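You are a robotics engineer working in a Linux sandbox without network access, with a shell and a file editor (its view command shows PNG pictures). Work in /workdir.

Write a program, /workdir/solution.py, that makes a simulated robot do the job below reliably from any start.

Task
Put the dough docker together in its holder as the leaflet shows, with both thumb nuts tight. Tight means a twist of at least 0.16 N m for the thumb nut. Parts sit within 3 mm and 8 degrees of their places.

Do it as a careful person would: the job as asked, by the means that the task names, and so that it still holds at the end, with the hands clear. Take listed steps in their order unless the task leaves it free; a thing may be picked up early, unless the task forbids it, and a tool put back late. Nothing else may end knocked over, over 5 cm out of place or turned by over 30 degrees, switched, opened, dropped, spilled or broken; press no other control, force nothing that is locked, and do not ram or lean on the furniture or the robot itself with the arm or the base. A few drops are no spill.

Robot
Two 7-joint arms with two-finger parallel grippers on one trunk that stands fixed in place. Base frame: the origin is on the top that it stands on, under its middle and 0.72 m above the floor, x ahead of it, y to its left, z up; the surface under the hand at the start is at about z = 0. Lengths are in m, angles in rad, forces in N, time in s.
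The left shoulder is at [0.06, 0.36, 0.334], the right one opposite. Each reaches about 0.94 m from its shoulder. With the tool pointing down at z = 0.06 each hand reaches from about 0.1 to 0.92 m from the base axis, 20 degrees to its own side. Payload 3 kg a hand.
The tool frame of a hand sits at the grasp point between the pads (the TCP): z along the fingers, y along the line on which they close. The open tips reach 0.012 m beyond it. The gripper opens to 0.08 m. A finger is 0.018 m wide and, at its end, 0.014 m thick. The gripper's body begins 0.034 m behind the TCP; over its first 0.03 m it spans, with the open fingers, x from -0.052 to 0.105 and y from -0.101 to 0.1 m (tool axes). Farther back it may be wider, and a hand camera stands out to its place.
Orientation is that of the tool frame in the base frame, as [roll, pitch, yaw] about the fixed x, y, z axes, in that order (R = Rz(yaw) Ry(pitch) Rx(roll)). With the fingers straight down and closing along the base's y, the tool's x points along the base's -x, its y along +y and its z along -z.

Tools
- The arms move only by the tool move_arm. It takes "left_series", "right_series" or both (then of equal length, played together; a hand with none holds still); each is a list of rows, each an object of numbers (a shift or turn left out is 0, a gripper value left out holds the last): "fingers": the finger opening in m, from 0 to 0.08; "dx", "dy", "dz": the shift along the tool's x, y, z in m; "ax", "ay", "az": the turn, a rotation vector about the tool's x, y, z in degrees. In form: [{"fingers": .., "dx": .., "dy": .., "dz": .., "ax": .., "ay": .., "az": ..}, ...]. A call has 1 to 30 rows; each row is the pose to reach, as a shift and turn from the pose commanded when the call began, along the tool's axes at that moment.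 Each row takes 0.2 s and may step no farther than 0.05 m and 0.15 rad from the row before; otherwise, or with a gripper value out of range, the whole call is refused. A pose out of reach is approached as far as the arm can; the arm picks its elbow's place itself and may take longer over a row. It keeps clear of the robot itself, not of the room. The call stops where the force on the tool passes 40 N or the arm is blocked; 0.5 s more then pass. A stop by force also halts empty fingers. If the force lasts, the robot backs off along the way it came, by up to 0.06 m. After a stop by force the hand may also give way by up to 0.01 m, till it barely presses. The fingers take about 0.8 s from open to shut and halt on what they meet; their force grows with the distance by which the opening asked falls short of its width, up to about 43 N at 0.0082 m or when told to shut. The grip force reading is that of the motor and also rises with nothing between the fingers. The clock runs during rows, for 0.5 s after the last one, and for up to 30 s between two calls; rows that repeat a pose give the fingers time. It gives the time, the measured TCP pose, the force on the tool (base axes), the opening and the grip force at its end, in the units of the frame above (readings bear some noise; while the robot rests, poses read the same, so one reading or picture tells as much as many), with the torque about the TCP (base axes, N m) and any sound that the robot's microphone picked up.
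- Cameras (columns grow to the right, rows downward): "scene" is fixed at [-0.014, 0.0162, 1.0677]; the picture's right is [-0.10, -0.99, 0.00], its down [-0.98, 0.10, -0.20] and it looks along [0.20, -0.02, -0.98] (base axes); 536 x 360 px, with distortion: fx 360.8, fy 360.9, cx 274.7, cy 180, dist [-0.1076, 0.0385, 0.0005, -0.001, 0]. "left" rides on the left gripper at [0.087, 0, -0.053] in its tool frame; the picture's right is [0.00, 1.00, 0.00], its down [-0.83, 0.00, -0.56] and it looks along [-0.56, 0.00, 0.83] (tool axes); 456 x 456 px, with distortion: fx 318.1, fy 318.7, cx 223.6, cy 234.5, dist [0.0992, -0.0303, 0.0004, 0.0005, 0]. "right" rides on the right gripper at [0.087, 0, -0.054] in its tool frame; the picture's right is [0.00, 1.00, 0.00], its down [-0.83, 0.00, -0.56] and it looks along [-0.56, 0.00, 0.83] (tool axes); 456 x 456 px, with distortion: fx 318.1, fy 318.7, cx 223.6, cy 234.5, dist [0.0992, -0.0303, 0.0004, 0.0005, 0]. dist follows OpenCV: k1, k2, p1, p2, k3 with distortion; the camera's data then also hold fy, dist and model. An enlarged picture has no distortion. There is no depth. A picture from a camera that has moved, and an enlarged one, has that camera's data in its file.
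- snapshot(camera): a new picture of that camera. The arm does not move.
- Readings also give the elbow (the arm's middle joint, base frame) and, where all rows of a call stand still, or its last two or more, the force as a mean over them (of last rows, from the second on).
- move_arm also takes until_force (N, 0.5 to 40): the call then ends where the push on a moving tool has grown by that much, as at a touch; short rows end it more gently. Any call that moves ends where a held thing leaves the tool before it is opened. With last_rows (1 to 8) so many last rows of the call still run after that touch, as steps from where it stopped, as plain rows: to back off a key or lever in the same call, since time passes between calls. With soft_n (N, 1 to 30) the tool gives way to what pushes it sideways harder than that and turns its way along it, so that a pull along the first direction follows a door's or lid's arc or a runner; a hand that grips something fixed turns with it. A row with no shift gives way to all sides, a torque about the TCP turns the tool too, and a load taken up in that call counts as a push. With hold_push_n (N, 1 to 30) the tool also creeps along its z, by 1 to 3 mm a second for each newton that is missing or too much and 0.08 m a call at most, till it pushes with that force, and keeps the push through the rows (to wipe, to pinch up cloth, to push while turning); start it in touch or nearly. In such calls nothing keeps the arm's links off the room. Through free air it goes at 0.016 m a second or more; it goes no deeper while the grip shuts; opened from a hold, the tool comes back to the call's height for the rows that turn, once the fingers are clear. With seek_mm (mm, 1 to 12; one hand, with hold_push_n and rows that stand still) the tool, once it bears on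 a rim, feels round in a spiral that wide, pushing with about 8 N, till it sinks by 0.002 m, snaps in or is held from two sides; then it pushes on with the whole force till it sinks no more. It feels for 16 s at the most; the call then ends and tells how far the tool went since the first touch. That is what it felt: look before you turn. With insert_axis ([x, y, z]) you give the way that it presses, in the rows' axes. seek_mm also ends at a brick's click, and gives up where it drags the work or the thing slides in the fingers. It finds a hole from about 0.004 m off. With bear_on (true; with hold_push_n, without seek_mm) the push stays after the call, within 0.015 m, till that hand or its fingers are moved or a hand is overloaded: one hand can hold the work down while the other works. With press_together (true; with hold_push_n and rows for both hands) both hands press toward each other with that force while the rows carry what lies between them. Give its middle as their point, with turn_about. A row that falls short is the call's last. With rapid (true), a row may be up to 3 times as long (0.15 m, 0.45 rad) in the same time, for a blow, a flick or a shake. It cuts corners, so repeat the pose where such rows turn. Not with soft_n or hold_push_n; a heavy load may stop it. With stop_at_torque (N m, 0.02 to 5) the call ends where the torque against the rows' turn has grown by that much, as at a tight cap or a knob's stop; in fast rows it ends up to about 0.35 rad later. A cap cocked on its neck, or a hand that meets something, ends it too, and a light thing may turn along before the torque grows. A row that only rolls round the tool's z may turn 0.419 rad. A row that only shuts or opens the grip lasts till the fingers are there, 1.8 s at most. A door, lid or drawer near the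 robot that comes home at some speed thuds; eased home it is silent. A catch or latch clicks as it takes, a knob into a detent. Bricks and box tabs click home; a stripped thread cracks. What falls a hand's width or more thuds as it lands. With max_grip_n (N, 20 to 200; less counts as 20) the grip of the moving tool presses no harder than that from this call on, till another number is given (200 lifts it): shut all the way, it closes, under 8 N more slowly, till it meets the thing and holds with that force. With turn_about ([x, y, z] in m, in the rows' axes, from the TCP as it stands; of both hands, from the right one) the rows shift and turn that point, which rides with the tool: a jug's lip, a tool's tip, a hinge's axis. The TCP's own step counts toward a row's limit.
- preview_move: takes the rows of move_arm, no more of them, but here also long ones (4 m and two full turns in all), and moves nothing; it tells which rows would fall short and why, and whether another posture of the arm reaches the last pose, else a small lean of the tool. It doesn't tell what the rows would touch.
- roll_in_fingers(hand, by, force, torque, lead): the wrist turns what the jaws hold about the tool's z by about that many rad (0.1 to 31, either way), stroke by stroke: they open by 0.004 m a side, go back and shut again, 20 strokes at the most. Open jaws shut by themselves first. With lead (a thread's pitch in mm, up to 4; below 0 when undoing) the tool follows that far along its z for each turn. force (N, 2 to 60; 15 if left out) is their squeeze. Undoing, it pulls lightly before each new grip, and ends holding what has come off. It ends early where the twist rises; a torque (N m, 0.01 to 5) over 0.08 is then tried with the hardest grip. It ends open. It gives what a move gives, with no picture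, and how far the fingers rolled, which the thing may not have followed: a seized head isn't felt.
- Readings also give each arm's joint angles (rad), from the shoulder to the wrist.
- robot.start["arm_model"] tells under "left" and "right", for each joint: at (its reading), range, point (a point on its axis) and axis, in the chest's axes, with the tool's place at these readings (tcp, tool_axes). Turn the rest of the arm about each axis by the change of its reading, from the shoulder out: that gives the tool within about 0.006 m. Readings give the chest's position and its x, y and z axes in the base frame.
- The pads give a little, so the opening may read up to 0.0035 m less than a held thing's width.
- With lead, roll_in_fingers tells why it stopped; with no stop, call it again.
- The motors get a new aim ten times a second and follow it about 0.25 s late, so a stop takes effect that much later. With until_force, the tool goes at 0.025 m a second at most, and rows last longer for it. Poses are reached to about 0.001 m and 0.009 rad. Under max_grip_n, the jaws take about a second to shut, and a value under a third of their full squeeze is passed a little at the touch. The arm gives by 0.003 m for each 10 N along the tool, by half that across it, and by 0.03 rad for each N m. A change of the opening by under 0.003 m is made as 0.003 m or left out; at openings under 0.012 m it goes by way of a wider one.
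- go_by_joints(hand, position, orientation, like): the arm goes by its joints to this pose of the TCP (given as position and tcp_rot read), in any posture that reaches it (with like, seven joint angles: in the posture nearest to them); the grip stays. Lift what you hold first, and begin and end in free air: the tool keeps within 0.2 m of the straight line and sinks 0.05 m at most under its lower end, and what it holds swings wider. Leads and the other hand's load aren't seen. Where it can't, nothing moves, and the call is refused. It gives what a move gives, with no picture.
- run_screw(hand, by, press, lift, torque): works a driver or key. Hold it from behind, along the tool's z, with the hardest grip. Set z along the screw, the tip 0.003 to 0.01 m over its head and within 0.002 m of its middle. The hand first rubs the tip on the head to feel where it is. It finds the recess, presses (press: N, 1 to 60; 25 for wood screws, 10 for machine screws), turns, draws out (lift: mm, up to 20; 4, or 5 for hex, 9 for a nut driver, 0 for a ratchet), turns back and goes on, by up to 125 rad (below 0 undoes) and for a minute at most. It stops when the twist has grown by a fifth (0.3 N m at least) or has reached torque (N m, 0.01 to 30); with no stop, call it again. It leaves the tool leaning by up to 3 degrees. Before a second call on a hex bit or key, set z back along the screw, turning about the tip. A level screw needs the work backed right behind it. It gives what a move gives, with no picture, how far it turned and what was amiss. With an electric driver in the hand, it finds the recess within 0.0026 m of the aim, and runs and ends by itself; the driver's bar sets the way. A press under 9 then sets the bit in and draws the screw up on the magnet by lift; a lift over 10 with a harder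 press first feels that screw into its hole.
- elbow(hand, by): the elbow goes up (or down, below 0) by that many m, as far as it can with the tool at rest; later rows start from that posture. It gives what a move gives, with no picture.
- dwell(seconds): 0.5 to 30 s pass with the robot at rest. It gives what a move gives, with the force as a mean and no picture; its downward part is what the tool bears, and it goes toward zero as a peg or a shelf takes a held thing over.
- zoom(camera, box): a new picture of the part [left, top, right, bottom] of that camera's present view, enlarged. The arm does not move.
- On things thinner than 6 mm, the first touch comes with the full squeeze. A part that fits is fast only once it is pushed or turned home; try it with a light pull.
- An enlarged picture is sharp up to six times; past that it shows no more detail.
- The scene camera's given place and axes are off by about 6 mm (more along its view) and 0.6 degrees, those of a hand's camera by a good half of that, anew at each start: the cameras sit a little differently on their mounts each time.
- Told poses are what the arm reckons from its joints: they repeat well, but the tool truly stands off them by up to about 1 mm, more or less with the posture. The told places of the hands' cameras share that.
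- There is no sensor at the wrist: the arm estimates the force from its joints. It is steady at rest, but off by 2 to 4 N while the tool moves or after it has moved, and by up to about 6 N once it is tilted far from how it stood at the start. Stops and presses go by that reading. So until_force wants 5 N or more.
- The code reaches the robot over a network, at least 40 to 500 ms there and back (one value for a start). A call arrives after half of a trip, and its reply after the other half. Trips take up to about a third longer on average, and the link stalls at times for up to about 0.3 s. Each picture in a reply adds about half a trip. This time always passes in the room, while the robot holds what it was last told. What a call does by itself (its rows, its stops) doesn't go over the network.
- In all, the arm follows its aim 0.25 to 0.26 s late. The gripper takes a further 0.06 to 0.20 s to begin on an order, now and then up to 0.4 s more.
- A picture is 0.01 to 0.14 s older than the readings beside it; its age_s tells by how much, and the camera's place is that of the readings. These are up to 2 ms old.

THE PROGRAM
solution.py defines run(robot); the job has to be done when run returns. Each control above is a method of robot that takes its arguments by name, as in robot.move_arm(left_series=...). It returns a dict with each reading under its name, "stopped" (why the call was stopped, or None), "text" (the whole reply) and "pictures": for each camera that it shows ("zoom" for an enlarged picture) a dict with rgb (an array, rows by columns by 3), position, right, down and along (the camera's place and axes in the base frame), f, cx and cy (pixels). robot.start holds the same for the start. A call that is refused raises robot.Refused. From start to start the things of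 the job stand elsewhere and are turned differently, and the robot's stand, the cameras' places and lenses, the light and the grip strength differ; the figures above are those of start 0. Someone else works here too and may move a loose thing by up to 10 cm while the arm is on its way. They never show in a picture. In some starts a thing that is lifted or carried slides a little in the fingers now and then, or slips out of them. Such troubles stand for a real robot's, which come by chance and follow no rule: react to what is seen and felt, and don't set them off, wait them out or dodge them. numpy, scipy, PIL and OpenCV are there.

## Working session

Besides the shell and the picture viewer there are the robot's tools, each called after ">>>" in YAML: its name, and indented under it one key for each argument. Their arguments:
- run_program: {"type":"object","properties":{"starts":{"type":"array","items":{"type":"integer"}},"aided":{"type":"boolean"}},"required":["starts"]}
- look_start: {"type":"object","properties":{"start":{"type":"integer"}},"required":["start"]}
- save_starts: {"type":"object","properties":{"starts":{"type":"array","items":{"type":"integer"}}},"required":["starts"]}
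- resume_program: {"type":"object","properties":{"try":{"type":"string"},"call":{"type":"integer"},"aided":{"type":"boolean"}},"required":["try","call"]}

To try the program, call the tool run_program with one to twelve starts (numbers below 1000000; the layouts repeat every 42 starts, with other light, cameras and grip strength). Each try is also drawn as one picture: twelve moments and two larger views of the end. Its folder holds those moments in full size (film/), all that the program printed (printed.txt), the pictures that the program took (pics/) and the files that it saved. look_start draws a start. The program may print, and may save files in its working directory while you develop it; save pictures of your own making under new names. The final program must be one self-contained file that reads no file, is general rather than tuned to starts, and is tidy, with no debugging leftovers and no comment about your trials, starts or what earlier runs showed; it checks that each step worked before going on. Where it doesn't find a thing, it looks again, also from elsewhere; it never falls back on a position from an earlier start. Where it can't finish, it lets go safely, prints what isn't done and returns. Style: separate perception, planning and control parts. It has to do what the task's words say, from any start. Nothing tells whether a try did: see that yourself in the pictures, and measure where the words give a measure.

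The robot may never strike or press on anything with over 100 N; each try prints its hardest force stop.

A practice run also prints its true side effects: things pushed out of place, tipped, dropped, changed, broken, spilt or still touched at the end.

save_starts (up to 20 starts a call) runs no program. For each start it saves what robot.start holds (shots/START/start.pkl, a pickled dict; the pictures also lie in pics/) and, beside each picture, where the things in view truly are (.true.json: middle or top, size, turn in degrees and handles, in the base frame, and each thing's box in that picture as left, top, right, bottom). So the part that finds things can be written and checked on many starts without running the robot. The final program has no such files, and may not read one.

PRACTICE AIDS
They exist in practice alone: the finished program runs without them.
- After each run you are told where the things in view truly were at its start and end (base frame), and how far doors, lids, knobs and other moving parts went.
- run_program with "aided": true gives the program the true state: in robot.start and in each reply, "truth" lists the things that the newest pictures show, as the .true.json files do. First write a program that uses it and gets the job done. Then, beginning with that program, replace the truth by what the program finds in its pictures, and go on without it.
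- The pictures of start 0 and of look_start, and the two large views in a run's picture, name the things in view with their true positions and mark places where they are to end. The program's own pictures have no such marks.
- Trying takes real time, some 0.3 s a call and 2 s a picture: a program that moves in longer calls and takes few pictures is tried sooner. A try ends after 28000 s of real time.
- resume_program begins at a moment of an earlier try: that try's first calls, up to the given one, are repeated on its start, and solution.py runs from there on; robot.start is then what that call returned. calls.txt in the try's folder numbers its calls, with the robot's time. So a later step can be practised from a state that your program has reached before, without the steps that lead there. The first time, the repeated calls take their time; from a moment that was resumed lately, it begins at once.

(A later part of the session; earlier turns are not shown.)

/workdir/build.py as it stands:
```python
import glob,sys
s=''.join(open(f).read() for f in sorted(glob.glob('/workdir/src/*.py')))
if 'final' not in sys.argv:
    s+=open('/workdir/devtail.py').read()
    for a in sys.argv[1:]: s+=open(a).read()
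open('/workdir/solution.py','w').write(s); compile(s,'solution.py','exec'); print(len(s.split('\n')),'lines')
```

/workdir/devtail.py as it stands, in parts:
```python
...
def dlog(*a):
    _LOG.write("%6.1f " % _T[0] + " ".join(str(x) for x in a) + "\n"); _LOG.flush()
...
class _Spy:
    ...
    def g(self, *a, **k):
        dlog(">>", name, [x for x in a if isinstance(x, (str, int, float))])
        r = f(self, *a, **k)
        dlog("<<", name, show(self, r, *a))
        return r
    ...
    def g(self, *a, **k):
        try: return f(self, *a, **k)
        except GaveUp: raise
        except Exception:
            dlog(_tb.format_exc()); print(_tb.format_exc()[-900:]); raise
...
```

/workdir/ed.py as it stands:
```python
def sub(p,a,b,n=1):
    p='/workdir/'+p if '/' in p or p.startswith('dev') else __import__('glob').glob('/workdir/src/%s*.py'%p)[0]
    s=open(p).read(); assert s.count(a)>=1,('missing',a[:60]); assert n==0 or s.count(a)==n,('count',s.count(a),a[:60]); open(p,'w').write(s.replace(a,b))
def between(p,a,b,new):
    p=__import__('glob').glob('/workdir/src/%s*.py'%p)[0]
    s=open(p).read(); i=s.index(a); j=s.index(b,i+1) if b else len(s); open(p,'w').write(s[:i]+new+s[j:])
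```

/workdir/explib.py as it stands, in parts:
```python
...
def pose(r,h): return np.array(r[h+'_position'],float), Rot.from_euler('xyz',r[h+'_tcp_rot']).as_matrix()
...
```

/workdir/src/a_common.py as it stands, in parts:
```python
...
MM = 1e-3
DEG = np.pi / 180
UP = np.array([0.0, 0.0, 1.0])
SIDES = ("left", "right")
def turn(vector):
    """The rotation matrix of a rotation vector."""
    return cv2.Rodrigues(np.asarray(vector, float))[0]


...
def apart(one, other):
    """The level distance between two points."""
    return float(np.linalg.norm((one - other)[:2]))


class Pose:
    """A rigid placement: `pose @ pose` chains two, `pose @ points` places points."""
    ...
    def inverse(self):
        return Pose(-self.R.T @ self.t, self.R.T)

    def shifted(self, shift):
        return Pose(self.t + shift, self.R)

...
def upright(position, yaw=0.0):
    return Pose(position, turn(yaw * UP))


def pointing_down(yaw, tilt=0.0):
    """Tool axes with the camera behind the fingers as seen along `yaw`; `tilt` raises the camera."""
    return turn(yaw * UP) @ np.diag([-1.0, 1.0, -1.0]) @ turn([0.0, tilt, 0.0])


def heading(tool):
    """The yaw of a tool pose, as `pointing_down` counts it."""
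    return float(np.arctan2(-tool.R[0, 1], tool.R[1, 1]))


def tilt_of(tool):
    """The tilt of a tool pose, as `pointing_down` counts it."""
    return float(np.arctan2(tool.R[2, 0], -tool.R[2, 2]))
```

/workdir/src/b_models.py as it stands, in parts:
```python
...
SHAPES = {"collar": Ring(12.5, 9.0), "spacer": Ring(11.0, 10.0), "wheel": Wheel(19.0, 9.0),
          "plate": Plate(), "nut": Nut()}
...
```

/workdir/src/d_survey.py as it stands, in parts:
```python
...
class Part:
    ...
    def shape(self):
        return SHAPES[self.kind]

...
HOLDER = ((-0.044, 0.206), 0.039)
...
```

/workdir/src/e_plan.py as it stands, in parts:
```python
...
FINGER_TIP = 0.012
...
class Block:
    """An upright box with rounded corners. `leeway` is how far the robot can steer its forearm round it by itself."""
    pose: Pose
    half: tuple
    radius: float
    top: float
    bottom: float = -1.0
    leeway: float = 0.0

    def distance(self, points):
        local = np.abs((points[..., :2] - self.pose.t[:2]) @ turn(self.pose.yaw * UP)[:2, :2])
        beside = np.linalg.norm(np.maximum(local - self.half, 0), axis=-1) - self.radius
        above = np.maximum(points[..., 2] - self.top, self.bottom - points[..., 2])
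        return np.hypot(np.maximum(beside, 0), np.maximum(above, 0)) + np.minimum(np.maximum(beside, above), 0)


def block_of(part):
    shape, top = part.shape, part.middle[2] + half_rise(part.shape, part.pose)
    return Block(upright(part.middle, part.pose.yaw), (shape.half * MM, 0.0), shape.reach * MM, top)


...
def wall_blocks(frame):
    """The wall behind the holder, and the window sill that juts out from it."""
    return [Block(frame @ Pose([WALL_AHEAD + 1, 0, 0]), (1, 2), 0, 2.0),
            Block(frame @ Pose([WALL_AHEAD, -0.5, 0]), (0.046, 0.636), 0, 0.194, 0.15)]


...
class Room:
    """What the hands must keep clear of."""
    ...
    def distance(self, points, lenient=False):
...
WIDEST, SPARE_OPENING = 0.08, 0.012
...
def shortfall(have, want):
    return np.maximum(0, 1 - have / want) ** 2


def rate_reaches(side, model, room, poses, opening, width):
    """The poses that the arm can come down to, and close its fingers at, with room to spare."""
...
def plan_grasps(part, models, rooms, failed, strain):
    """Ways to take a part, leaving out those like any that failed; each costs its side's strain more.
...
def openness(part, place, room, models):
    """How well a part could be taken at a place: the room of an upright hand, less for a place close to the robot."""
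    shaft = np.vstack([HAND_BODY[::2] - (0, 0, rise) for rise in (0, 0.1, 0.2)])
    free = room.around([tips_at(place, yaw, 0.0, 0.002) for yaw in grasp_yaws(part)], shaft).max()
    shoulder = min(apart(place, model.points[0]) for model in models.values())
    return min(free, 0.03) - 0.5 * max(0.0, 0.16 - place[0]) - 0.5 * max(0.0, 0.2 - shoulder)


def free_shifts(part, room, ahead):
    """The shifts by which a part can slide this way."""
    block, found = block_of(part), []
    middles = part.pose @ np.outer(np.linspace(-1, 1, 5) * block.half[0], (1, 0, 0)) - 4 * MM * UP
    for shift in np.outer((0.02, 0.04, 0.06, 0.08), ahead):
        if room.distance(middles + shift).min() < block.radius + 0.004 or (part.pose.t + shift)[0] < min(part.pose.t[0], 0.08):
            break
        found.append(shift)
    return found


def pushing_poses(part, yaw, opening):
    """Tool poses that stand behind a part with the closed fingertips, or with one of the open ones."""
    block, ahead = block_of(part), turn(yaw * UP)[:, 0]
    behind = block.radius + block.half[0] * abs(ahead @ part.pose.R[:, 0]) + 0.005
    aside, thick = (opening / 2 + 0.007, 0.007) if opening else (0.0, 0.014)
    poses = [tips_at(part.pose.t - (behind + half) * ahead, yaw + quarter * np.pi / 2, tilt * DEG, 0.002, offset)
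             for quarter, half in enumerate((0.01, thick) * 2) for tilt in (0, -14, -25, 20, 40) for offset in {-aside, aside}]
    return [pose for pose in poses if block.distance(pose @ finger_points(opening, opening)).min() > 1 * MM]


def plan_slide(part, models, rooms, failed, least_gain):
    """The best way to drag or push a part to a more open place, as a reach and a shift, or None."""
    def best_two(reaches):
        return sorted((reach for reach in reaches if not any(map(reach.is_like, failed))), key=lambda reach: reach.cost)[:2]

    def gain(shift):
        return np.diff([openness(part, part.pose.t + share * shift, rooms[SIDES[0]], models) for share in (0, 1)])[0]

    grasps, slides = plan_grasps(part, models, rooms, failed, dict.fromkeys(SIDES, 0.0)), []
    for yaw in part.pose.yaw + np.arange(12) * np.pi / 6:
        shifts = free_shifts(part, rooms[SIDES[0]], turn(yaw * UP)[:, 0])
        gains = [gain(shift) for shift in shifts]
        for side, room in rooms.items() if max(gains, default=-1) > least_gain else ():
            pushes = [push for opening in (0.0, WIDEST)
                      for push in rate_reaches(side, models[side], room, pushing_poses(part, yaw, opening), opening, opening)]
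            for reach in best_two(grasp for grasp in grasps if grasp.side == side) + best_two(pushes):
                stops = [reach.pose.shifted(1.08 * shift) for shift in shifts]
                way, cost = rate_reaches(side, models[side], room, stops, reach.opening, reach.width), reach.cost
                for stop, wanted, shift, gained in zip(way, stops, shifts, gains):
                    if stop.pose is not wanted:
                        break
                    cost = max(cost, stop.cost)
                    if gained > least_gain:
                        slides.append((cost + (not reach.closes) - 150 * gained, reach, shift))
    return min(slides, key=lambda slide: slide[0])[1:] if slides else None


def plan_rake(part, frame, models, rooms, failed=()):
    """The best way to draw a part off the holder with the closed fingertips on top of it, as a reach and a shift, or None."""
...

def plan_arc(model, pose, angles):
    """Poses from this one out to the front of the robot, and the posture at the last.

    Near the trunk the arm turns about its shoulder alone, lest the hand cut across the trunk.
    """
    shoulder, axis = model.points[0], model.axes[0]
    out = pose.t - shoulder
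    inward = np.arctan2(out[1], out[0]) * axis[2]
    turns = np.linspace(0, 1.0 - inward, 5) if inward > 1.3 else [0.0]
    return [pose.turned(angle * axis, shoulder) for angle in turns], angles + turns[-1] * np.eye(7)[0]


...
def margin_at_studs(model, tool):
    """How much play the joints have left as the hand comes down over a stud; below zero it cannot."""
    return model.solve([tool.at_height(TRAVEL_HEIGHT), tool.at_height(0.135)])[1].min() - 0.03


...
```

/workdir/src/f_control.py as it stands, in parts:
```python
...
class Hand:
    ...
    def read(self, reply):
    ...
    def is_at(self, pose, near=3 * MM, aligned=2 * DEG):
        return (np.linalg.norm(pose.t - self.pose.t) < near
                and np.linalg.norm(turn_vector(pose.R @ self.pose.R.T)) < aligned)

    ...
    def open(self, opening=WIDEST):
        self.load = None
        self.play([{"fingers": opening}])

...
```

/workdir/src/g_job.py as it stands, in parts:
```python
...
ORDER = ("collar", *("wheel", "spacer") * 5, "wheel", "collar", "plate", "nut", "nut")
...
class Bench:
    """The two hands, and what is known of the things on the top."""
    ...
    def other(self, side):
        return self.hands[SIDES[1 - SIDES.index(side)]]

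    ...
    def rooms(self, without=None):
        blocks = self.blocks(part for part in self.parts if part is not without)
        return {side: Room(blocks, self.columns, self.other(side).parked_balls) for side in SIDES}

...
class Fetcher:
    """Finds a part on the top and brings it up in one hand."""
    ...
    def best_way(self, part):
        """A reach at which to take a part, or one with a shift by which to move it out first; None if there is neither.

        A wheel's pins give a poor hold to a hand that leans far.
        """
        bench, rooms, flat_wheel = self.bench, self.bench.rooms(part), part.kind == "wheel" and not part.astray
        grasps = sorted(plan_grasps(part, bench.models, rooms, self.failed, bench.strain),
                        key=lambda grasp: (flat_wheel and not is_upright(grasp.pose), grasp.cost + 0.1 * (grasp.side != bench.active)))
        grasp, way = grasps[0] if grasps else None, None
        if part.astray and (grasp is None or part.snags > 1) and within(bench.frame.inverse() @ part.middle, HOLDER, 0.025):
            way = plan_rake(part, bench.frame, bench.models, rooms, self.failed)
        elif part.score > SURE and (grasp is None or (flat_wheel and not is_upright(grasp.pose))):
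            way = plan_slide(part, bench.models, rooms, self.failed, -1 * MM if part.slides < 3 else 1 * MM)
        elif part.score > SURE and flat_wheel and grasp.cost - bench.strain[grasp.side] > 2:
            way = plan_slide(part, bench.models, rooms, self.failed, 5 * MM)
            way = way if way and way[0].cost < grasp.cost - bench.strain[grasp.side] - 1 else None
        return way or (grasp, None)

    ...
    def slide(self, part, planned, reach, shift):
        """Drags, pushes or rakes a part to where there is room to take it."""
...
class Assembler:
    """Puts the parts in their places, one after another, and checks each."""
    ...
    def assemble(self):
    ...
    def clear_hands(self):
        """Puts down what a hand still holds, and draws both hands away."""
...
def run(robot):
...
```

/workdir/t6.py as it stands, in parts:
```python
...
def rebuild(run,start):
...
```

```bash
cd /workdir; cp -r src src_bak_0630; cat > p1.py <<'E'
from ed import *
between('e','def free_shifts(','def pushing_poses(','''def free_shifts(part, room, ahead):
    """The shifts by which a part can slide this way. It may shove loose parts that it touches already."""
    block, found = block_of(part), []
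    middles = part.pose @ np.outer(np.linspace(-1, 1, 5) * block.half[0], (1, 0, 0)) - 4 * MM * UP
    firm = [other for other in room.blocks if not other.loose or other.distance(middles).min() > block.radius]
    for shift in np.outer((0.02, 0.04, 0.06, 0.08), ahead):
        if (Room(firm, room.columns).distance(middles + shift).min() < block.radius + 0.004
                or (part.pose.t + shift)[0] < min(part.pose.t[0], 0.08)):
            break
        found.append(shift)
    return found


''')
between('e','def plan_slide(','def plan_arc(','''def plan_rake(part, shift, models, rooms, failed):
    """The best way to draw a part along with a fingertip on top of it, as a reach and a shift that bears down, or None."""
    def edge_on(point, yaw, tilt, aside):
        R = pointing_down(yaw, tilt)
        return Pose(point - R @ (-0.009 * np.sign(tilt), aside, FINGER_TIP), R)

    finger = WIDEST / 2 + 0.007
    for share in (0.0, 0.4, 0.7):
        point = part.middle + share * part.shape.radius * MM * shift / np.linalg.norm(shift) + 1 * MM * UP
        for opening, asides in ((0.0, (0.0, -0.007, 0.007)), (WIDEST, (-finger, finger))):
            poses = [edge_on(point, yaw, tilt, aside) for yaw in np.arange(24) * np.pi / 12
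                     for tilt in SOME_TILTS for aside in asides]
            rakes = [rake for side in rooms for rake in rate_reaches(side, models[side], rooms[side], poses, opening, opening)
                     if not any(map(rake.is_like, failed))]
            for rake in sorted(rakes, key=lambda rake: rake.cost + 50 * apart(rake.pose @ (FINGER_TIP * UP), point))[:12]:
                way = [rake.pose.shifted(part_way * shift) for part_way in (0.5, 1)]
                if part.astray or len(rate_reaches(rake.side, models[rake.side], rooms[rake.side], way, opening, opening)) == 2:
                    return rake, shift - 3 * MM * UP
    return None


def off_holder(part, frame):
    """The shift that brings a part off the holder, to the nearer side."""
    aside = (frame.inverse() @ part.middle)[1]
    return np.sign(aside) * max(0.02, HOLDER[1] + part.shape.reach * MM - abs(aside)) * turn(frame.yaw * UP)[:, 1]


def plan_slide(part, models, rooms, failed, least_gain):
    """The best way to drag, push or rake a part to a more open place, as a reach and a shift, or None."""
    def best_two(reaches):
        return sorted((reach for reach in reaches if not any(map(reach.is_like, failed))), key=lambda reach: reach.cost)[:2]

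    def gain(shift):
        return np.diff([openness(part, part.pose.t + share * shift, rooms[SIDES[0]], models) for share in (0, 1)])[0]

    grasps, slides, gainful = plan_grasps(part, models, rooms, failed, dict.fromkeys(SIDES, 0.0)), [], []
    for yaw in part.pose.yaw + np.arange(12) * np.pi / 6:
        shifts = free_shifts(part, rooms[SIDES[0]], turn(yaw * UP)[:, 0])
        gains = [gain(shift) for shift in shifts]
        if max(gains, default=-1) <= least_gain:
            continue
        gainful.append((max(gains), shifts[np.argmax(gains)]))
        for side, room in rooms.items():
            pushes = [push for opening in (0.0, WIDEST)
                      for push in rate_reaches(side, models[side], room, pushing_poses(part, yaw, opening), opening, opening)]
            for reach in best_two(grasp for grasp in grasps if grasp.side == side) + best_two(pushes):
                stops = [reach.pose.shifted(1.08 * shift) for shift in shifts]
                way, cost = rate_reaches(side, models[side], room, stops, reach.opening, reach.width), reach.cost
                for stop, wanted, shift, gained in zip(way, stops, shifts, gains):
                    if stop.pose is not wanted:
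                        break
                    cost = max(cost, stop.cost)
                    if gained > least_gain:
                        slides.append((cost + (not reach.closes) - 150 * gained, reach, shift))
    for gained, shift in sorted(gainful, key=lambda option: -option[0])[:3] * (not grasps):
        rake = plan_rake(part, shift, models, rooms, failed)
        if rake:
            slides.append((rake[0].cost + 3 - 150 * gained, *rake))
            break
    return min(slides, key=lambda slide: slide[0])[1:] if slides else None


''')
sub('e','''    leeway: float = 0.0
''','''    leeway: float = 0.0
    loose: bool = False
''')
sub('e','''(shape.half * MM, 0.0), shape.reach * MM, top)''','''(shape.half * MM, 0.0), shape.reach * MM, top, loose=True)''')
sub('g','plan_rake(part, bench.frame, bench.models, rooms, self.failed)','plan_rake(part, off_holder(part, bench.frame), bench.models, rooms, self.failed)')
E
python3 p1.py; python3 build.py; cat > t20.py <<'E'
from t6 import *
import time
def rs(g): return g and (g.side,np.round(g.pose.t*1e3).tolist(),round(heading(g.pose)/DEG),round(tilt_of(g.pose)/DEG),g.opening,round(float(g.cost),1))
def prep(run,s):
    b=rebuild(run,s)
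    d=pickle.load(open('runs/%s/bench.pkl'%run,'rb')); b.frame=Pose(d['frame'][1].T@np.zeros(3)+d['frame'][0],d['frame'][1])
    for side, model in b.models.items():
        margin = margin_at_studs(model, Pose(b.frame.t, pointing_down(0))); b.strain[side] = shortfall(margin, 0.2) if margin > 0 else 2.0
    b.active='left'; return b,Fetcher(b)
if __name__=='__main__':
    b,F=prep('032_start4',4); b.stack_depth=0.05
    p=[p for p in b.parts if p.kind=='spacer' and p.pose.t[0]<0.13][0]
    b.parts=[p]+[q for q in b.parts if q.kind in('nut','plate')]
    for xy in ((0.1233,-0.2649),(0.1335,-0.2798),(0.06+0.104*0.6,-0.36+0.104*0.8),(0.06+0.106,-0.36),(0.06,-0.36+0.108),(0.06,0.36-0.108)):
        p.pose=upright([*xy,0.01]); t=time.time(); r=F.best_way(p); print(p.kind,p.pose.t.round(3),rs(r[0]),r[1],'%.1f'%(time.time()-t),flush=True)
    b,F=prep('032_start8',8); b.stack_depth=0.04
    w=[p for p in b.parts if p.kind=='wheel'][0]; w.pose=upright([0.4425,-0.0988,0.009],21.8*DEG)
    b.parts=[w]+[q for q in b.parts if q.kind in('nut','plate') or (q.kind=='collar' and q.pose.t[0]>0.4)]
    for i in range(3):
        t=time.time(); r=F.best_way(w); print(w.kind,w.pose.t.round(3),rs(r[0]),r[1],'%.1f'%(time.time()-t),flush=True)
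        if r[1] is None: break
        w.pose=w.pose.shifted(r[1]*(1,1,0))
E
python3 t20.py
```

```text
2306 lines
spacer [ 0.123 -0.265  0.01 ] ('left', [93.0, -226.0, 21.0], -135, -30, 0.08, 3.4) [ 0.04        0.06928203 -0.003     ] 57.8
spacer [ 0.134 -0.28   0.01 ] ('left', [128.0, -231.0, 21.0], 15, 48, 0.08, 1.4) [ 0.06928203  0.04       -0.003     ] 62.1
spacer [ 0.122 -0.277  0.01 ] None None 71.2
spacer [ 0.166 -0.36   0.01 ] ('left', [196.0, -397.0, 21.0], 30, 48, 0.08, 1.9) [ 0.06928203  0.04       -0.003     ] 32.4
spacer [ 0.06  -0.252  0.01 ] ('right', [27.0, -222.0, 21.0], 60, 48, 0.08, 2.3) [ 0.06928203  0.04       -0.003     ] 80.5
spacer [0.06  0.252 0.01 ] ('left', [27.0, 222.0, 21.0], -60, 48, 0.08, 4.0) [ 0.06928203 -0.04       -0.003     ] 8.3
wheel [ 0.442 -0.099  0.009] ('right', [396.0, -106.0, 20.0], 105, -18, 0.08, 0.7) [-0.07427887 -0.02970943 -0.003     ] 7.0
wheel [ 0.368 -0.129  0.009] ('right', [368.0, -129.0, 14.0], 97, 0, 0.069, 0.4) None 0.5
```

```bash
cd /workdir; cat > t21.py <<'E'
from t20 import *
import cProfile,pstats
b,F=prep('032_start4',4); b.stack_depth=0.05
p=[p for p in b.parts if p.kind=='spacer' and p.pose.t[0]<0.13][0]
b.parts=[p]+[q for q in b.parts if q.kind in('nut','plate')]
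p.pose=upright([0.1233,-0.2649,0.01])
cProfile.run('r=F.best_way(p)','prof'); pstats.Stats('prof').sort_stats('cumtime').print_stats(18)
E
python3 t21.py | cut -c1-150 | tail -28
```

```text
Sun Dec 27 06:30:14 2026    prof

         2302159 function calls (2302149 primitive calls) in 60.883 seconds

   Ordered by: cumulative time
   List reduced from 227 to 18 due to restriction <18>

   ncalls  tottime  percall  cumtime  percall filename:lineno(function)
        1    0.000    0.000   60.883   60.883 {built-in method builtins.exec}
        1    0.000    0.000   60.883   60.883 <string>:1(<module>)
        1    0.000    0.000   60.883   60.883 /workdir/src/g_job.py:247(best_way)
      583   56.382    0.097   58.914    0.101 /workdir/src/e_plan.py:175(distance)
      383    0.011    0.000   58.843    0.154 /workdir/src/e_plan.py:188(around)
       88    0.011    0.000   50.974    0.579 /workdir/src/e_plan.py:241(rate_reaches)
        1    0.001    0.001   49.668   49.668 /workdir/src/e_plan.py:444(plan_slide)
        1    0.002    0.002   26.260   26.260 /workdir/src/e_plan.py:417(plan_rake)
        2    0.003    0.002   22.226   11.113 /workdir/src/e_plan.py:358(plan_grasps)
       33    0.001    0.000    9.577    0.290 /workdir/src/e_plan.py:449(gain)
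       66    0.004    0.000    9.575    0.145 /workdir/src/e_plan.py:386(openness)
    18919    1.294    0.000    2.153    0.000 /workdir/src/e_plan.py:114(distance)
       81    0.149    0.002    1.365    0.017 /workdir/src/e_plan.py:45(solve)
    44958    0.895    0.000    0.895    0.000 {method 'reduce' of 'numpy.ufunc' objects}
     4239    0.367    0.000    0.565    0.000 /workdir/src/e_plan.py:23(forward)
     4050    0.064    0.000    0.268    0.000 /workdir/src/a_common.py:28(turn_vector)
```

```bash
cd /workdir; cat > p1.py <<'E'
from ed import *
between('e','    def distance(self, points, lenient=False):','        for block in self.blocks:','''    def distance(self, points, lenient=False):
        flat, far = points.reshape(-1, 3), 2 * self.FAR
        nearest, middle = np.full(len(flat), far), flat.mean(axis=0)
        reach = np.linalg.norm(flat - middle, axis=1).max() + far
        if self.columns.query(middle)[0] < reach:
            nearest = np.minimum(nearest, self.columns.query(flat, distance_upper_bound=far)[0] - 3 * MM)
''')
E
python3 p1.py; python3 build.py; python3 t21.py | cut -c1-150 | tail -23 | head -12; python3 - <<'E'
import pickle,numpy as np
d=pickle.load(open('/workdir/runs/032_start4/bench.pkl','rb')); C=d['columns']; print(len(C)); C=C[C[:,2]>0]
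print(C[np.argsort(np.linalg.norm(C[:,:2]-(0.12,-0.26),axis=1))[:3]])
E
```

```text
2307 lines
   List reduced from 227 to 18 due to restriction <18>

   ncalls  tottime  percall  cumtime  percall filename:lineno(function)
        1    0.000    0.000    4.821    4.821 {built-in method builtins.exec}
        1    0.000    0.000    4.821    4.821 <string>:1(<module>)
        1    0.000    0.000    4.821    4.821 /workdir/src/g_job.py:247(best_way)
        1    0.001    0.001    4.440    4.440 /workdir/src/e_plan.py:445(plan_slide)
       88    0.011    0.000    3.663    0.042 /workdir/src/e_plan.py:242(rate_reaches)
      583    0.240    0.000    2.852    0.005 /workdir/src/e_plan.py:175(distance)
        1    0.003    0.003    2.773    2.773 /workdir/src/e_plan.py:418(plan_rake)
      383    0.010    0.000    2.761    0.007 /workdir/src/e_plan.py:189(around)
    18919    1.362    0.000    2.241    0.000 /workdir/src/e_plan.py:114(distance)
26691
[[ 0.528 -0.252  0.006]
 [ 0.528 -0.252  0.012]
 [ 0.528 -0.252  0.024]]
```

```bash
cd /workdir; cat > t22.py <<'E'
from t20 import *
b,F=prep('032_start4',4); b.stack_depth=0.05
for kind in sys.argv[1:]:
  p=Part(kind,Pose(),1.0); b.parts=[p]
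  for ang in (0,30,60,90):
    out=[]
    for D in ((0.1,0.104,0.108,0.112,0.116,0.12) if kind!='wheel' else (0.115,0.12,0.13,0.14)):
        p.pose=upright([0.06+D*np.cos(ang*DEG),-0.36+D*np.sin(ang*DEG),p.shape.height*MM]); r=F.best_way(p)
        out.append('--' if r[0] is None else ('G' if r[1] is None else 'R' if r[1][2]<0 else 'D' if r[0].closes else 'P')+'%.1f'%r[0].cost+('' if r[1] is None else '/%d'%(1e3*np.linalg.norm(r[1]))))
    print(kind,ang,out,flush=True)
E
python3 t22.py spacer nut wheel
```

```text
spacer 0 ['R2.7/80', 'R2.5/80', 'R2.7/80', 'R1.7/80', 'R1.2/80', 'G5.9']
spacer 30 ['R2.4/80', 'R2.2/80', 'R2.3/80', 'R1.3/80', 'R0.9/80', 'G5.7']
spacer 60 ['R2.4/80', 'R2.1/80', 'R2.3/80', 'R4.3/80', 'R4.2/80', 'G5.6']
spacer 90 ['--', '--', 'R2.3/80', 'R7.5/80', 'R7.8/80', 'G6.7']
nut 0 ['R2.4/80', 'R2.2/80', 'R2.7/80', 'R1.7/80', 'R1.2/80', 'G6.1']
nut 30 ['R2.0/80', 'R2.0/80', 'R2.3/80', 'R1.3/80', 'R0.9/80', 'G5.9']
nut 60 ['R2.0/80', 'R1.9/80', 'R2.3/80', 'R4.2/80', 'R4.2/80', 'G5.8']
nut 90 ['--', '--', 'R7.0/80', 'R7.5/80', 'R7.3/80', 'R7.9/80']
wheel 0 ['R1.3/80', 'R0.9/80', 'D6.5/80', 'D2.8/80']
wheel 30 ['R0.9/80', 'R0.6/80', 'D5.9/80', 'D2.4/80']
wheel 60 ['R3.9/80', 'R4.2/80', 'D5.8/80', 'D2.3/80']
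wheel 90 ['R7.5/80', 'R8.5/80', 'D7.3/80', 'D3.7/80']
```

```bash
cd /workdir; sed -n 511,516p runs/032_start4/dev.log | cut -c1-150; sed -n 563,569p runs/032_start8/dev.log | cut -c1-150; cat runs/032_start8/printed.txt; sed -n 340,343p runs/032_start4/calls.txt | cut -c1-150; grep -n "calibrate_camera" runs/032_start8/dev.log runs/032_start4/dev.log| cut -c1-200
cat > hook_r.py <<'E'

import re as _re, json as _js
def run(robot):
    cfg = _js.load(open("/workdir/resume.json")); spy = _Spy(robot); now = robot.start
    spy.start = _pk.load(open("/workdir/shots/%d/start.pkl" % cfg["start"], "rb"))
    b = Bench(spy); a = Assembler(b); log = open("/workdir/runs/%s/dev.log" % cfg["run"]).read()
    for side, t, r, f, y in _re.findall(r'calibrate_camera (\w+) \[(.*?)\] \[(.*?)\] frame \[(.*?)\] y(\S+)', log):
        b.hands[side].mount = Pose(np.array(t.split(), float) * MM, turn(np.array(r.split(), float) * DEG))
        b.frame = upright(np.array(f.split(','), float) * MM, float(y) * DEG); b.hands[side].tip_height = b.frame.t[2]
    b.columns = cKDTree(_pk.load(open("/workdir/runs/%s/bench.pkl" % cfg["run"], "rb"))["columns"])
    for side, h in b.hands.items():
        h.read(now); h.room = Room(wall_blocks(b.frame), b.columns)
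        m = margin_at_studs(h.model, Pose(b.frame.t, pointing_down(0))); b.strain[side] = shortfall(m, 0.2) if m > 0 else 2.0
        if not h.is_at(h.parking, 0.05, 0.3): b.active = side
    for kind in ORDER[:cfg["done"]]: b.stack_depth -= SHAPES[kind].height * MM
    b.to_do = list(ORDER[cfg["done"]:])
    try:
        a.assemble()
    except Exception:
        dlog(_tb.format_exc()); print(_tb.format_exc()[-900:])
    a.clear_hands()
E
python3 build.py hook_r.py; ls shots/4 shots/8
```

```text
 629.4 >> stagger []
 629.4 #355 fit wheel 0.58 [279.4, -29.1, 112.9] y-0.2 l0.1 d [0.4, 0.1, 0.9]
 629.4 #355 fit wheel 0.57 [279.0, -29.0, 113.5] y-0.2 l0.2 d [-0.0, 0.2, 0.1]
 629.4 #355 fit wheel 0.56 [278.6, -28.9, 114.3] y-0.2 l0.5 d [-0.4, 0.3, -0.7]
 629.4 << stagger 
 629.4 >> put_on ['spacer', 0, 0.0]
 625.5 >> stagger []
 625.5 #396 fit wheel 0.47 [279.9, -28.0, 112.2] y-0.7 l0.2 d [-0.4, 1.1, 0.7]
 625.5 #396 fit wheel 0.47 [280.2, -28.0, 111.4] y-0.7 l0.5 d [-0.0, 1.1, 1.5]
 625.5 #396 fit wheel 0.47 [279.5, -28.0, 112.8] y-0.7 l0.2 d [-0.7, 1.1, -0.1]
 625.5 << stagger 
 625.5 >> put_on ['wheel', 0, 0.2617993877991494]
 625.5 >> best_way []
the wheel slipped out of the left hand
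the wheel slipped out of the right hand
Not done, because no wheel could be picked up. Still to do: wheel, collar, plate, nut, nut.
340 610.7 s zoom
341 612.9 s move_arm
342 614.4 s move_arm
343 617.2 s move_arm
runs/032_start8/dev.log:32:  53.7 >> calibrate_camera []
runs/032_start8/dev.log:47:  68.3 << calibrate_camera left [-1.77 -1.27  6.43] [-0.07 -0.03  0.09] frame [279.9, -29.0, 163.2] y-0.4 l0.6
runs/032_start8/dev.log:52:  78.0 >> calibrate_camera []
runs/032_start8/dev.log:69:  98.1 << calibrate_camera right [ 2.75 -0.66  6.23] [-0.02 -0.27  0.52] frame [280.1, -30.1, 163.4] y-0.7 l1.0
runs/032_start4/dev.log:30:  49.2 >> calibrate_camera []
runs/032_start4/dev.log:45:  64.9 << calibrate_camera left [ 3.08 -0.27  6.05] [-0.04  0.08 -0.32] frame [280.8, -30.2, 164.1] y0.4 l0.8
runs/032_start4/dev.log:50:  74.8 >> calibrate_camera []
runs/032_start4/dev.log:67:  95.0 << calibrate_camera right [ 3.17 -3.03 -5.77] [-0.17 -0.37  0.27] frame [280.1, -29.7, 163.9] y-0.3 l0.8
2328 lines
shots/4:
pics
start.pkl

shots/8:
pics
start.pkl
```

```bash
cd /workdir; echo '{"run":"032_start4","start":4,"done":10}' > resume.json
```

```text
(no output)
```

>>> resume_program:
  try: "032_start4"
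  call: 353
  aided: true

```text
start 4: the program ran to its end; ended at 1296 s after 430 calls; force stops 0; side effects: none; picture: runs/033_start4/film.png
truly, at the start (base frame, m): pin wheel middle [0.454, 0.053, 0.005], turned 57.0 degrees; red spacer middle [0.21, -0.141, 0.005], turned 55.0 degrees; pin wheel middle [0.166, 0.001, 0.005], turned 164.0 degrees; pin wheel middle [0.498, 0.188, 0.005], turned -28.0 degrees; pin wheel middle [0.315, 0.105, 0.005], turned 62.0 degrees; red spacer middle [0.255, -0.263, 0.005], turned -29.0 degrees; pin wheel middle [0.354, 0.247, 0.005], turned -3.0 degrees; red spacer middle [0.26, -0.192, 0.005], turned -114.0 degrees; pin wheel middle [0.429, -0.133, 0.005], turned -87.0 degrees; brass collar middle [0.525, 0.096, 0.005], turned 101.0 degrees; side plate middle [0.438, -0.212, 0.005], turned -78.0 degrees; thumb nut middle [0.183, 0.149, 0.008], turned 150.0 degrees; thumb nut middle [0.323, -0.105, 0.008], turned 12.0 degrees; docker leaflet middle [0.612, -0.245, 0.12], turned -93.0 degrees; oil cruet middle [0.425, 0.32, 0.063], turned -85.0 degrees; docker frame middle [0.374, -0.03, 0.086], turned -90.0 degrees
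truly, at the end (base frame, m): pin wheel middle [0.28, -0.03, 0.089], turned 135.0 degrees; red spacer middle [0.281, -0.03, 0.042], turned 56.0 degrees; pin wheel middle [0.28, -0.029, 0.032], turned -61.0 degrees; red spacer middle [0.281, -0.03, 0.117], turned -23.0 degrees; pin wheel middle [0.281, -0.029, 0.126], turned -15.0 degrees; red spacer middle [0.281, -0.03, 0.098], turned -67.0 degrees; pin wheel middle [0.281, -0.03, 0.051], turned 135.0 degrees; pin wheel middle [0.281, -0.029, 0.108], turned -90.0 degrees; pin wheel middle [0.28, -0.029, 0.07], turned 150.0 degrees; brass collar middle [0.281, -0.029, 0.135], turned 156.0 degrees; side plate middle [0.306, -0.029, 0.148], turned -91.0 degrees; thumb nut middle [0.281, -0.029, 0.161], turned 122.0 degrees; thumb nut middle [0.333, -0.03, 0.161], turned 61.0 degrees; docker frame middle [0.374, -0.03, 0.086], turned -91.0 degrees; chilli jar middle [0.255, 0.32, 0.043], turned -92.0 degrees; garlic jar middle [0.34, 0.32, 0.043], turned -88.0 degrees
truly, parts that move: left window handle turns from 0 (shut) to 90 (open) degrees: 0 at the start, 0 to 0 on the way, 0 at the end
nut tight with 0.23 N m
nut tight with 0.23 N m
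```

```bash
cd /workdir; grep -n "<< best_way\|>> put_on\|>> put_down\|>> slide\|>> search\|REFUSED\|news\|STRAY" runs/033_start4/dev.log | head -12 | cut -c1-200; n=$(grep -n ">> slide" runs/033_start4/dev.log | head -1 | cut -d: -f1); sed -n "$((n-2)),$((n+12))p" runs/033_start4/dev.log | cut -c1-190;  echo '{"run":"032_start8","start":8,"done":11}' > resume.json
```

```text
1:   0.0 >> put_on ['spacer', 0, 0.0]
2:   0.0 >> search ['spacer']
9: 635.6 << best_way spacer [122.0, -263.8, 10.0] y-0.0 l0.0 -> left [91.3, -225.2, 20.9] h-135.0 t-30.0 o80 w80 cost 3.50 [ 0.04001163  0.06927532 -0.003     ]
17: 661.4 >> slide []
25: 676.6 news [('spacer', 0.94, '[127.7, -254.3, 10.0] y0.0 l0.0')] gone []
27: 676.6 << best_way spacer [165.0, -189.2, 10.0] y-0.0 l0.0 -> left [166.9, -188.7, 15.3] h15.0 t14.0 o34 w22 cost 0.48 None
31: 687.2 news [('plate', 0.98, '[438.7, -211.6, 9.0] y12.9 l0.0')] gone []
33: 687.2 << best_way spacer [165.0, -189.2, 10.0] y-0.0 l0.0 -> left [166.9, -188.7, 15.3] h15.0 t14.0 o34 w22 cost 0.48 None
39: 697.7 << best_way spacer [128.0, -256.1, 10.0] y-0.1 l0.0 -> left [124.7, -229.6, 16.2] h20.0 t48.0 o80 w22 cost 5.06 None
47: 717.3 >> put_down []
57: 738.6 << best_way spacer [410.0, 140.3, 10.0] y-19.9 l0.0 -> left [410.0, 140.3, 13.5] h-0.0 t0.0 o34 w22 cost 0.06 None
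60: 742.4 news [('collar', 0.91, '[525.5, 95.6, 9.0] y-0.0 l0.0'), ('wheel', 0.86, '[497.7, 188.4, 9.0] y2.5 l0.0')] gone []
 659.1 #13 go_b l [366.6, -116.9, 279.5] h-107.2 t-30.1 w79.9 F [1.3, 1.9, -0.7] Mz -0.2 q [0.34, 0.02, 0.6, 2.28, 0.72, 0.64, -1.48]   
 661.4 #14 move l [111.1, -204.5, 281.4] h-135.4 t-29.9 w79.9 F [1.6, 0.5, -2.2] Mz -0.03 q [0.59, 0.02, 0.83, 2.28, 0.7, 0.65, -1.48]   
 661.4 >> slide []
 662.9 #16 move l [111.5, -204.5, 281.4] h-135.3 t-30.0 w79.9 F [1.7, 0.5, -2.3] Mz -0.03 q [0.58, 0.02, 0.83, 2.28, 0.7, 0.65, -1.48]   
 667.9 #17 move l [94.2, -221.1, 29.8] h-135.0 t-30.0 w79.9 F [1.0, 0.7, 0.1] Mz 0.06 q [0.84, 0.74, 0.66, 2.2, 0.59, 0.05, -1.64]   
 669.4 #18 move l [92.5, -224.3, 25.5] h-134.9 t-29.9 w79.9 F [1.4, 1.1, 0.5] Mz 0.03 q [0.85, 0.76, 0.65, 2.19, 0.58, 0.04, -1.64] {'until_force': 6} stopped in row 3 (left hand): the force
 673.7 #19 move l [135.5, -149.7, 21.9] h-134.9 t-29.9 w79.9 F [2.0, 0.2, -1.9] Mz -0.11 q [0.55, 0.74, 0.8, 2.4, 0.55, -0.04, -1.76] {'until_force': 25}  
 673.7 << slide 
 675.7 #20 move l [155.1, -129.2, 280.0] h-134.7 t-29.8 w79.9 F [1.4, 0.2, -0.4] Mz -0.18 q [0.11, -0.36, 1.12, 2.43, 1.07, 0.94, -1.81]   
 676.6 #21 move l [155.0, -129.4, 280.0] h-134.9 t-29.9 w79.9 F [1.2, 0.4, -0.3] Mz -0.13 q [0.11, -0.36, 1.12, 2.43, 1.07, 0.94, -1.81]   
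 676.6 news [('spacer', 0.94, '[127.7, -254.3, 10.0] y0.0 l0.0')] gone []
 676.6 >> best_way []
 676.6 << best_way spacer [165.0, -189.2, 10.0] y-0.0 l0.0 -> left [166.9, -188.7, 15.3] h15.0 t14.0 o34 w22 cost 0.48 None
 679.8 #23 move l [329.4, -60.4, 279.2] h-113.2 t-30.2 w79.9 F [0.2, 0.1, -1.5] Mz 0.08 q [-0.11, -0.27, 0.98, 2.44, 0.99, 0.87, -1.77]   
 684.9 #24 go_b l [361.7, -109.3, 279.8] h35.3 t14.1 w79.9 F [1.3, -0.2, -0.2] Mz -0.09 q [0.6, 0.09, 0.34, 2.1, 0.26, 0.96, 1.4]   
```

>>> resume_program:
  try: "032_start8"
  call: 394
  aided: true

```text
start 8: the program ran to its end; ended at 1203 s after 429 calls; force stops 0; side effects: none; picture: runs/034_start8/film.png
truly, at the start (base frame, m): brass collar middle [0.447, -0.13, 0.005], turned 61.0 degrees; pin wheel middle [0.188, -0.183, 0.005], turned -169.0 degrees; red spacer middle [0.135, 0.041, 0.005], turned -53.0 degrees; pin wheel middle [0.162, 0.232, 0.005], turned -115.0 degrees; red spacer middle [0.182, 0.017, 0.005], turned -74.0 degrees; pin wheel middle [0.56, 0.013, 0.005], turned -113.0 degrees; red spacer middle [0.217, 0.093, 0.005], turned 9.0 degrees; pin wheel middle [0.139, -0.09, 0.005], turned -29.0 degrees; red spacer middle [0.166, 0.132, 0.005], turned 62.0 degrees; pin wheel middle [0.449, 0.09, 0.005], turned 78.0 degrees; red spacer middle [0.306, -0.297, 0.005], turned 171.0 degrees; pin wheel middle [0.433, 0.22, 0.005], turned 21.0 degrees; brass collar middle [0.328, 0.052, 0.005], turned 160.0 degrees; side plate middle [0.411, -0.261, 0.005], turned -40.0 degrees; thumb nut middle [0.352, -0.18, 0.008], turned 168.0 degrees; thumb nut middle [0.275, -0.215, 0.008], turned 40.0 degrees
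truly, at the end (base frame, m): brass collar middle [0.279, -0.029, 0.135], turned 111.0 degrees; pin wheel middle [0.279, -0.029, 0.126], turned -76.0 degrees; pin wheel middle [0.28, -0.029, 0.089], turned -106.0 degrees; pin wheel middle [0.279, -0.03, 0.07], turned -1.0 degrees; pin wheel middle [0.279, -0.029, 0.032], turned -32.0 degrees; pin wheel middle [0.28, -0.03, 0.051], turned 135.0 degrees; red spacer middle [0.279, -0.029, 0.117], turned 169.0 degrees; pin wheel middle [0.279, -0.029, 0.108], turned -90.0 degrees; side plate middle [0.305, -0.029, 0.148], turned -90.0 degrees; thumb nut middle [0.331, -0.03, 0.161], turned 136.0 degrees; thumb nut middle [0.275, -0.215, 0.008], turned 40.0 degrees; docker frame middle [0.373, -0.03, 0.086], turned -91.0 degrees; docker leaflet middle [0.588, -0.285, 0.12], turned -91.0 degrees; garlic jar middle [0.34, 0.32, 0.043], turned -88.0 degrees; oil cruet middle [0.425, 0.32, 0.063], turned -85.0 degrees
Traceback (most recent call last):
  File "solution.py", line 2324, in run
    a.assemble()
    ~~~~~~~~~~^^
  File "solution.py", line 2301, in g
    try: return f(self, *a, **k)
                ~^^^^^^^^^^^^^^^
  File "solution.py", line 2158, in assemble
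    print(f"nut tight with {self.tighten(hand, nut, self.seat(kind, stud, 0.0)):.2f} N m")
                            ~~~~~~~~~~~~^^^^^^^^^^^^^^^^^^^^^^^^^^^^^^^^^^^^^^^
  File "solution.py", line 2249, in g
    r = f(self, *a, **k)
  File "solution.py", line 2148, in tighten
    raise GaveUp("a nut does not come tight")
<run_path>.GaveUp: a nut does not come tight
```

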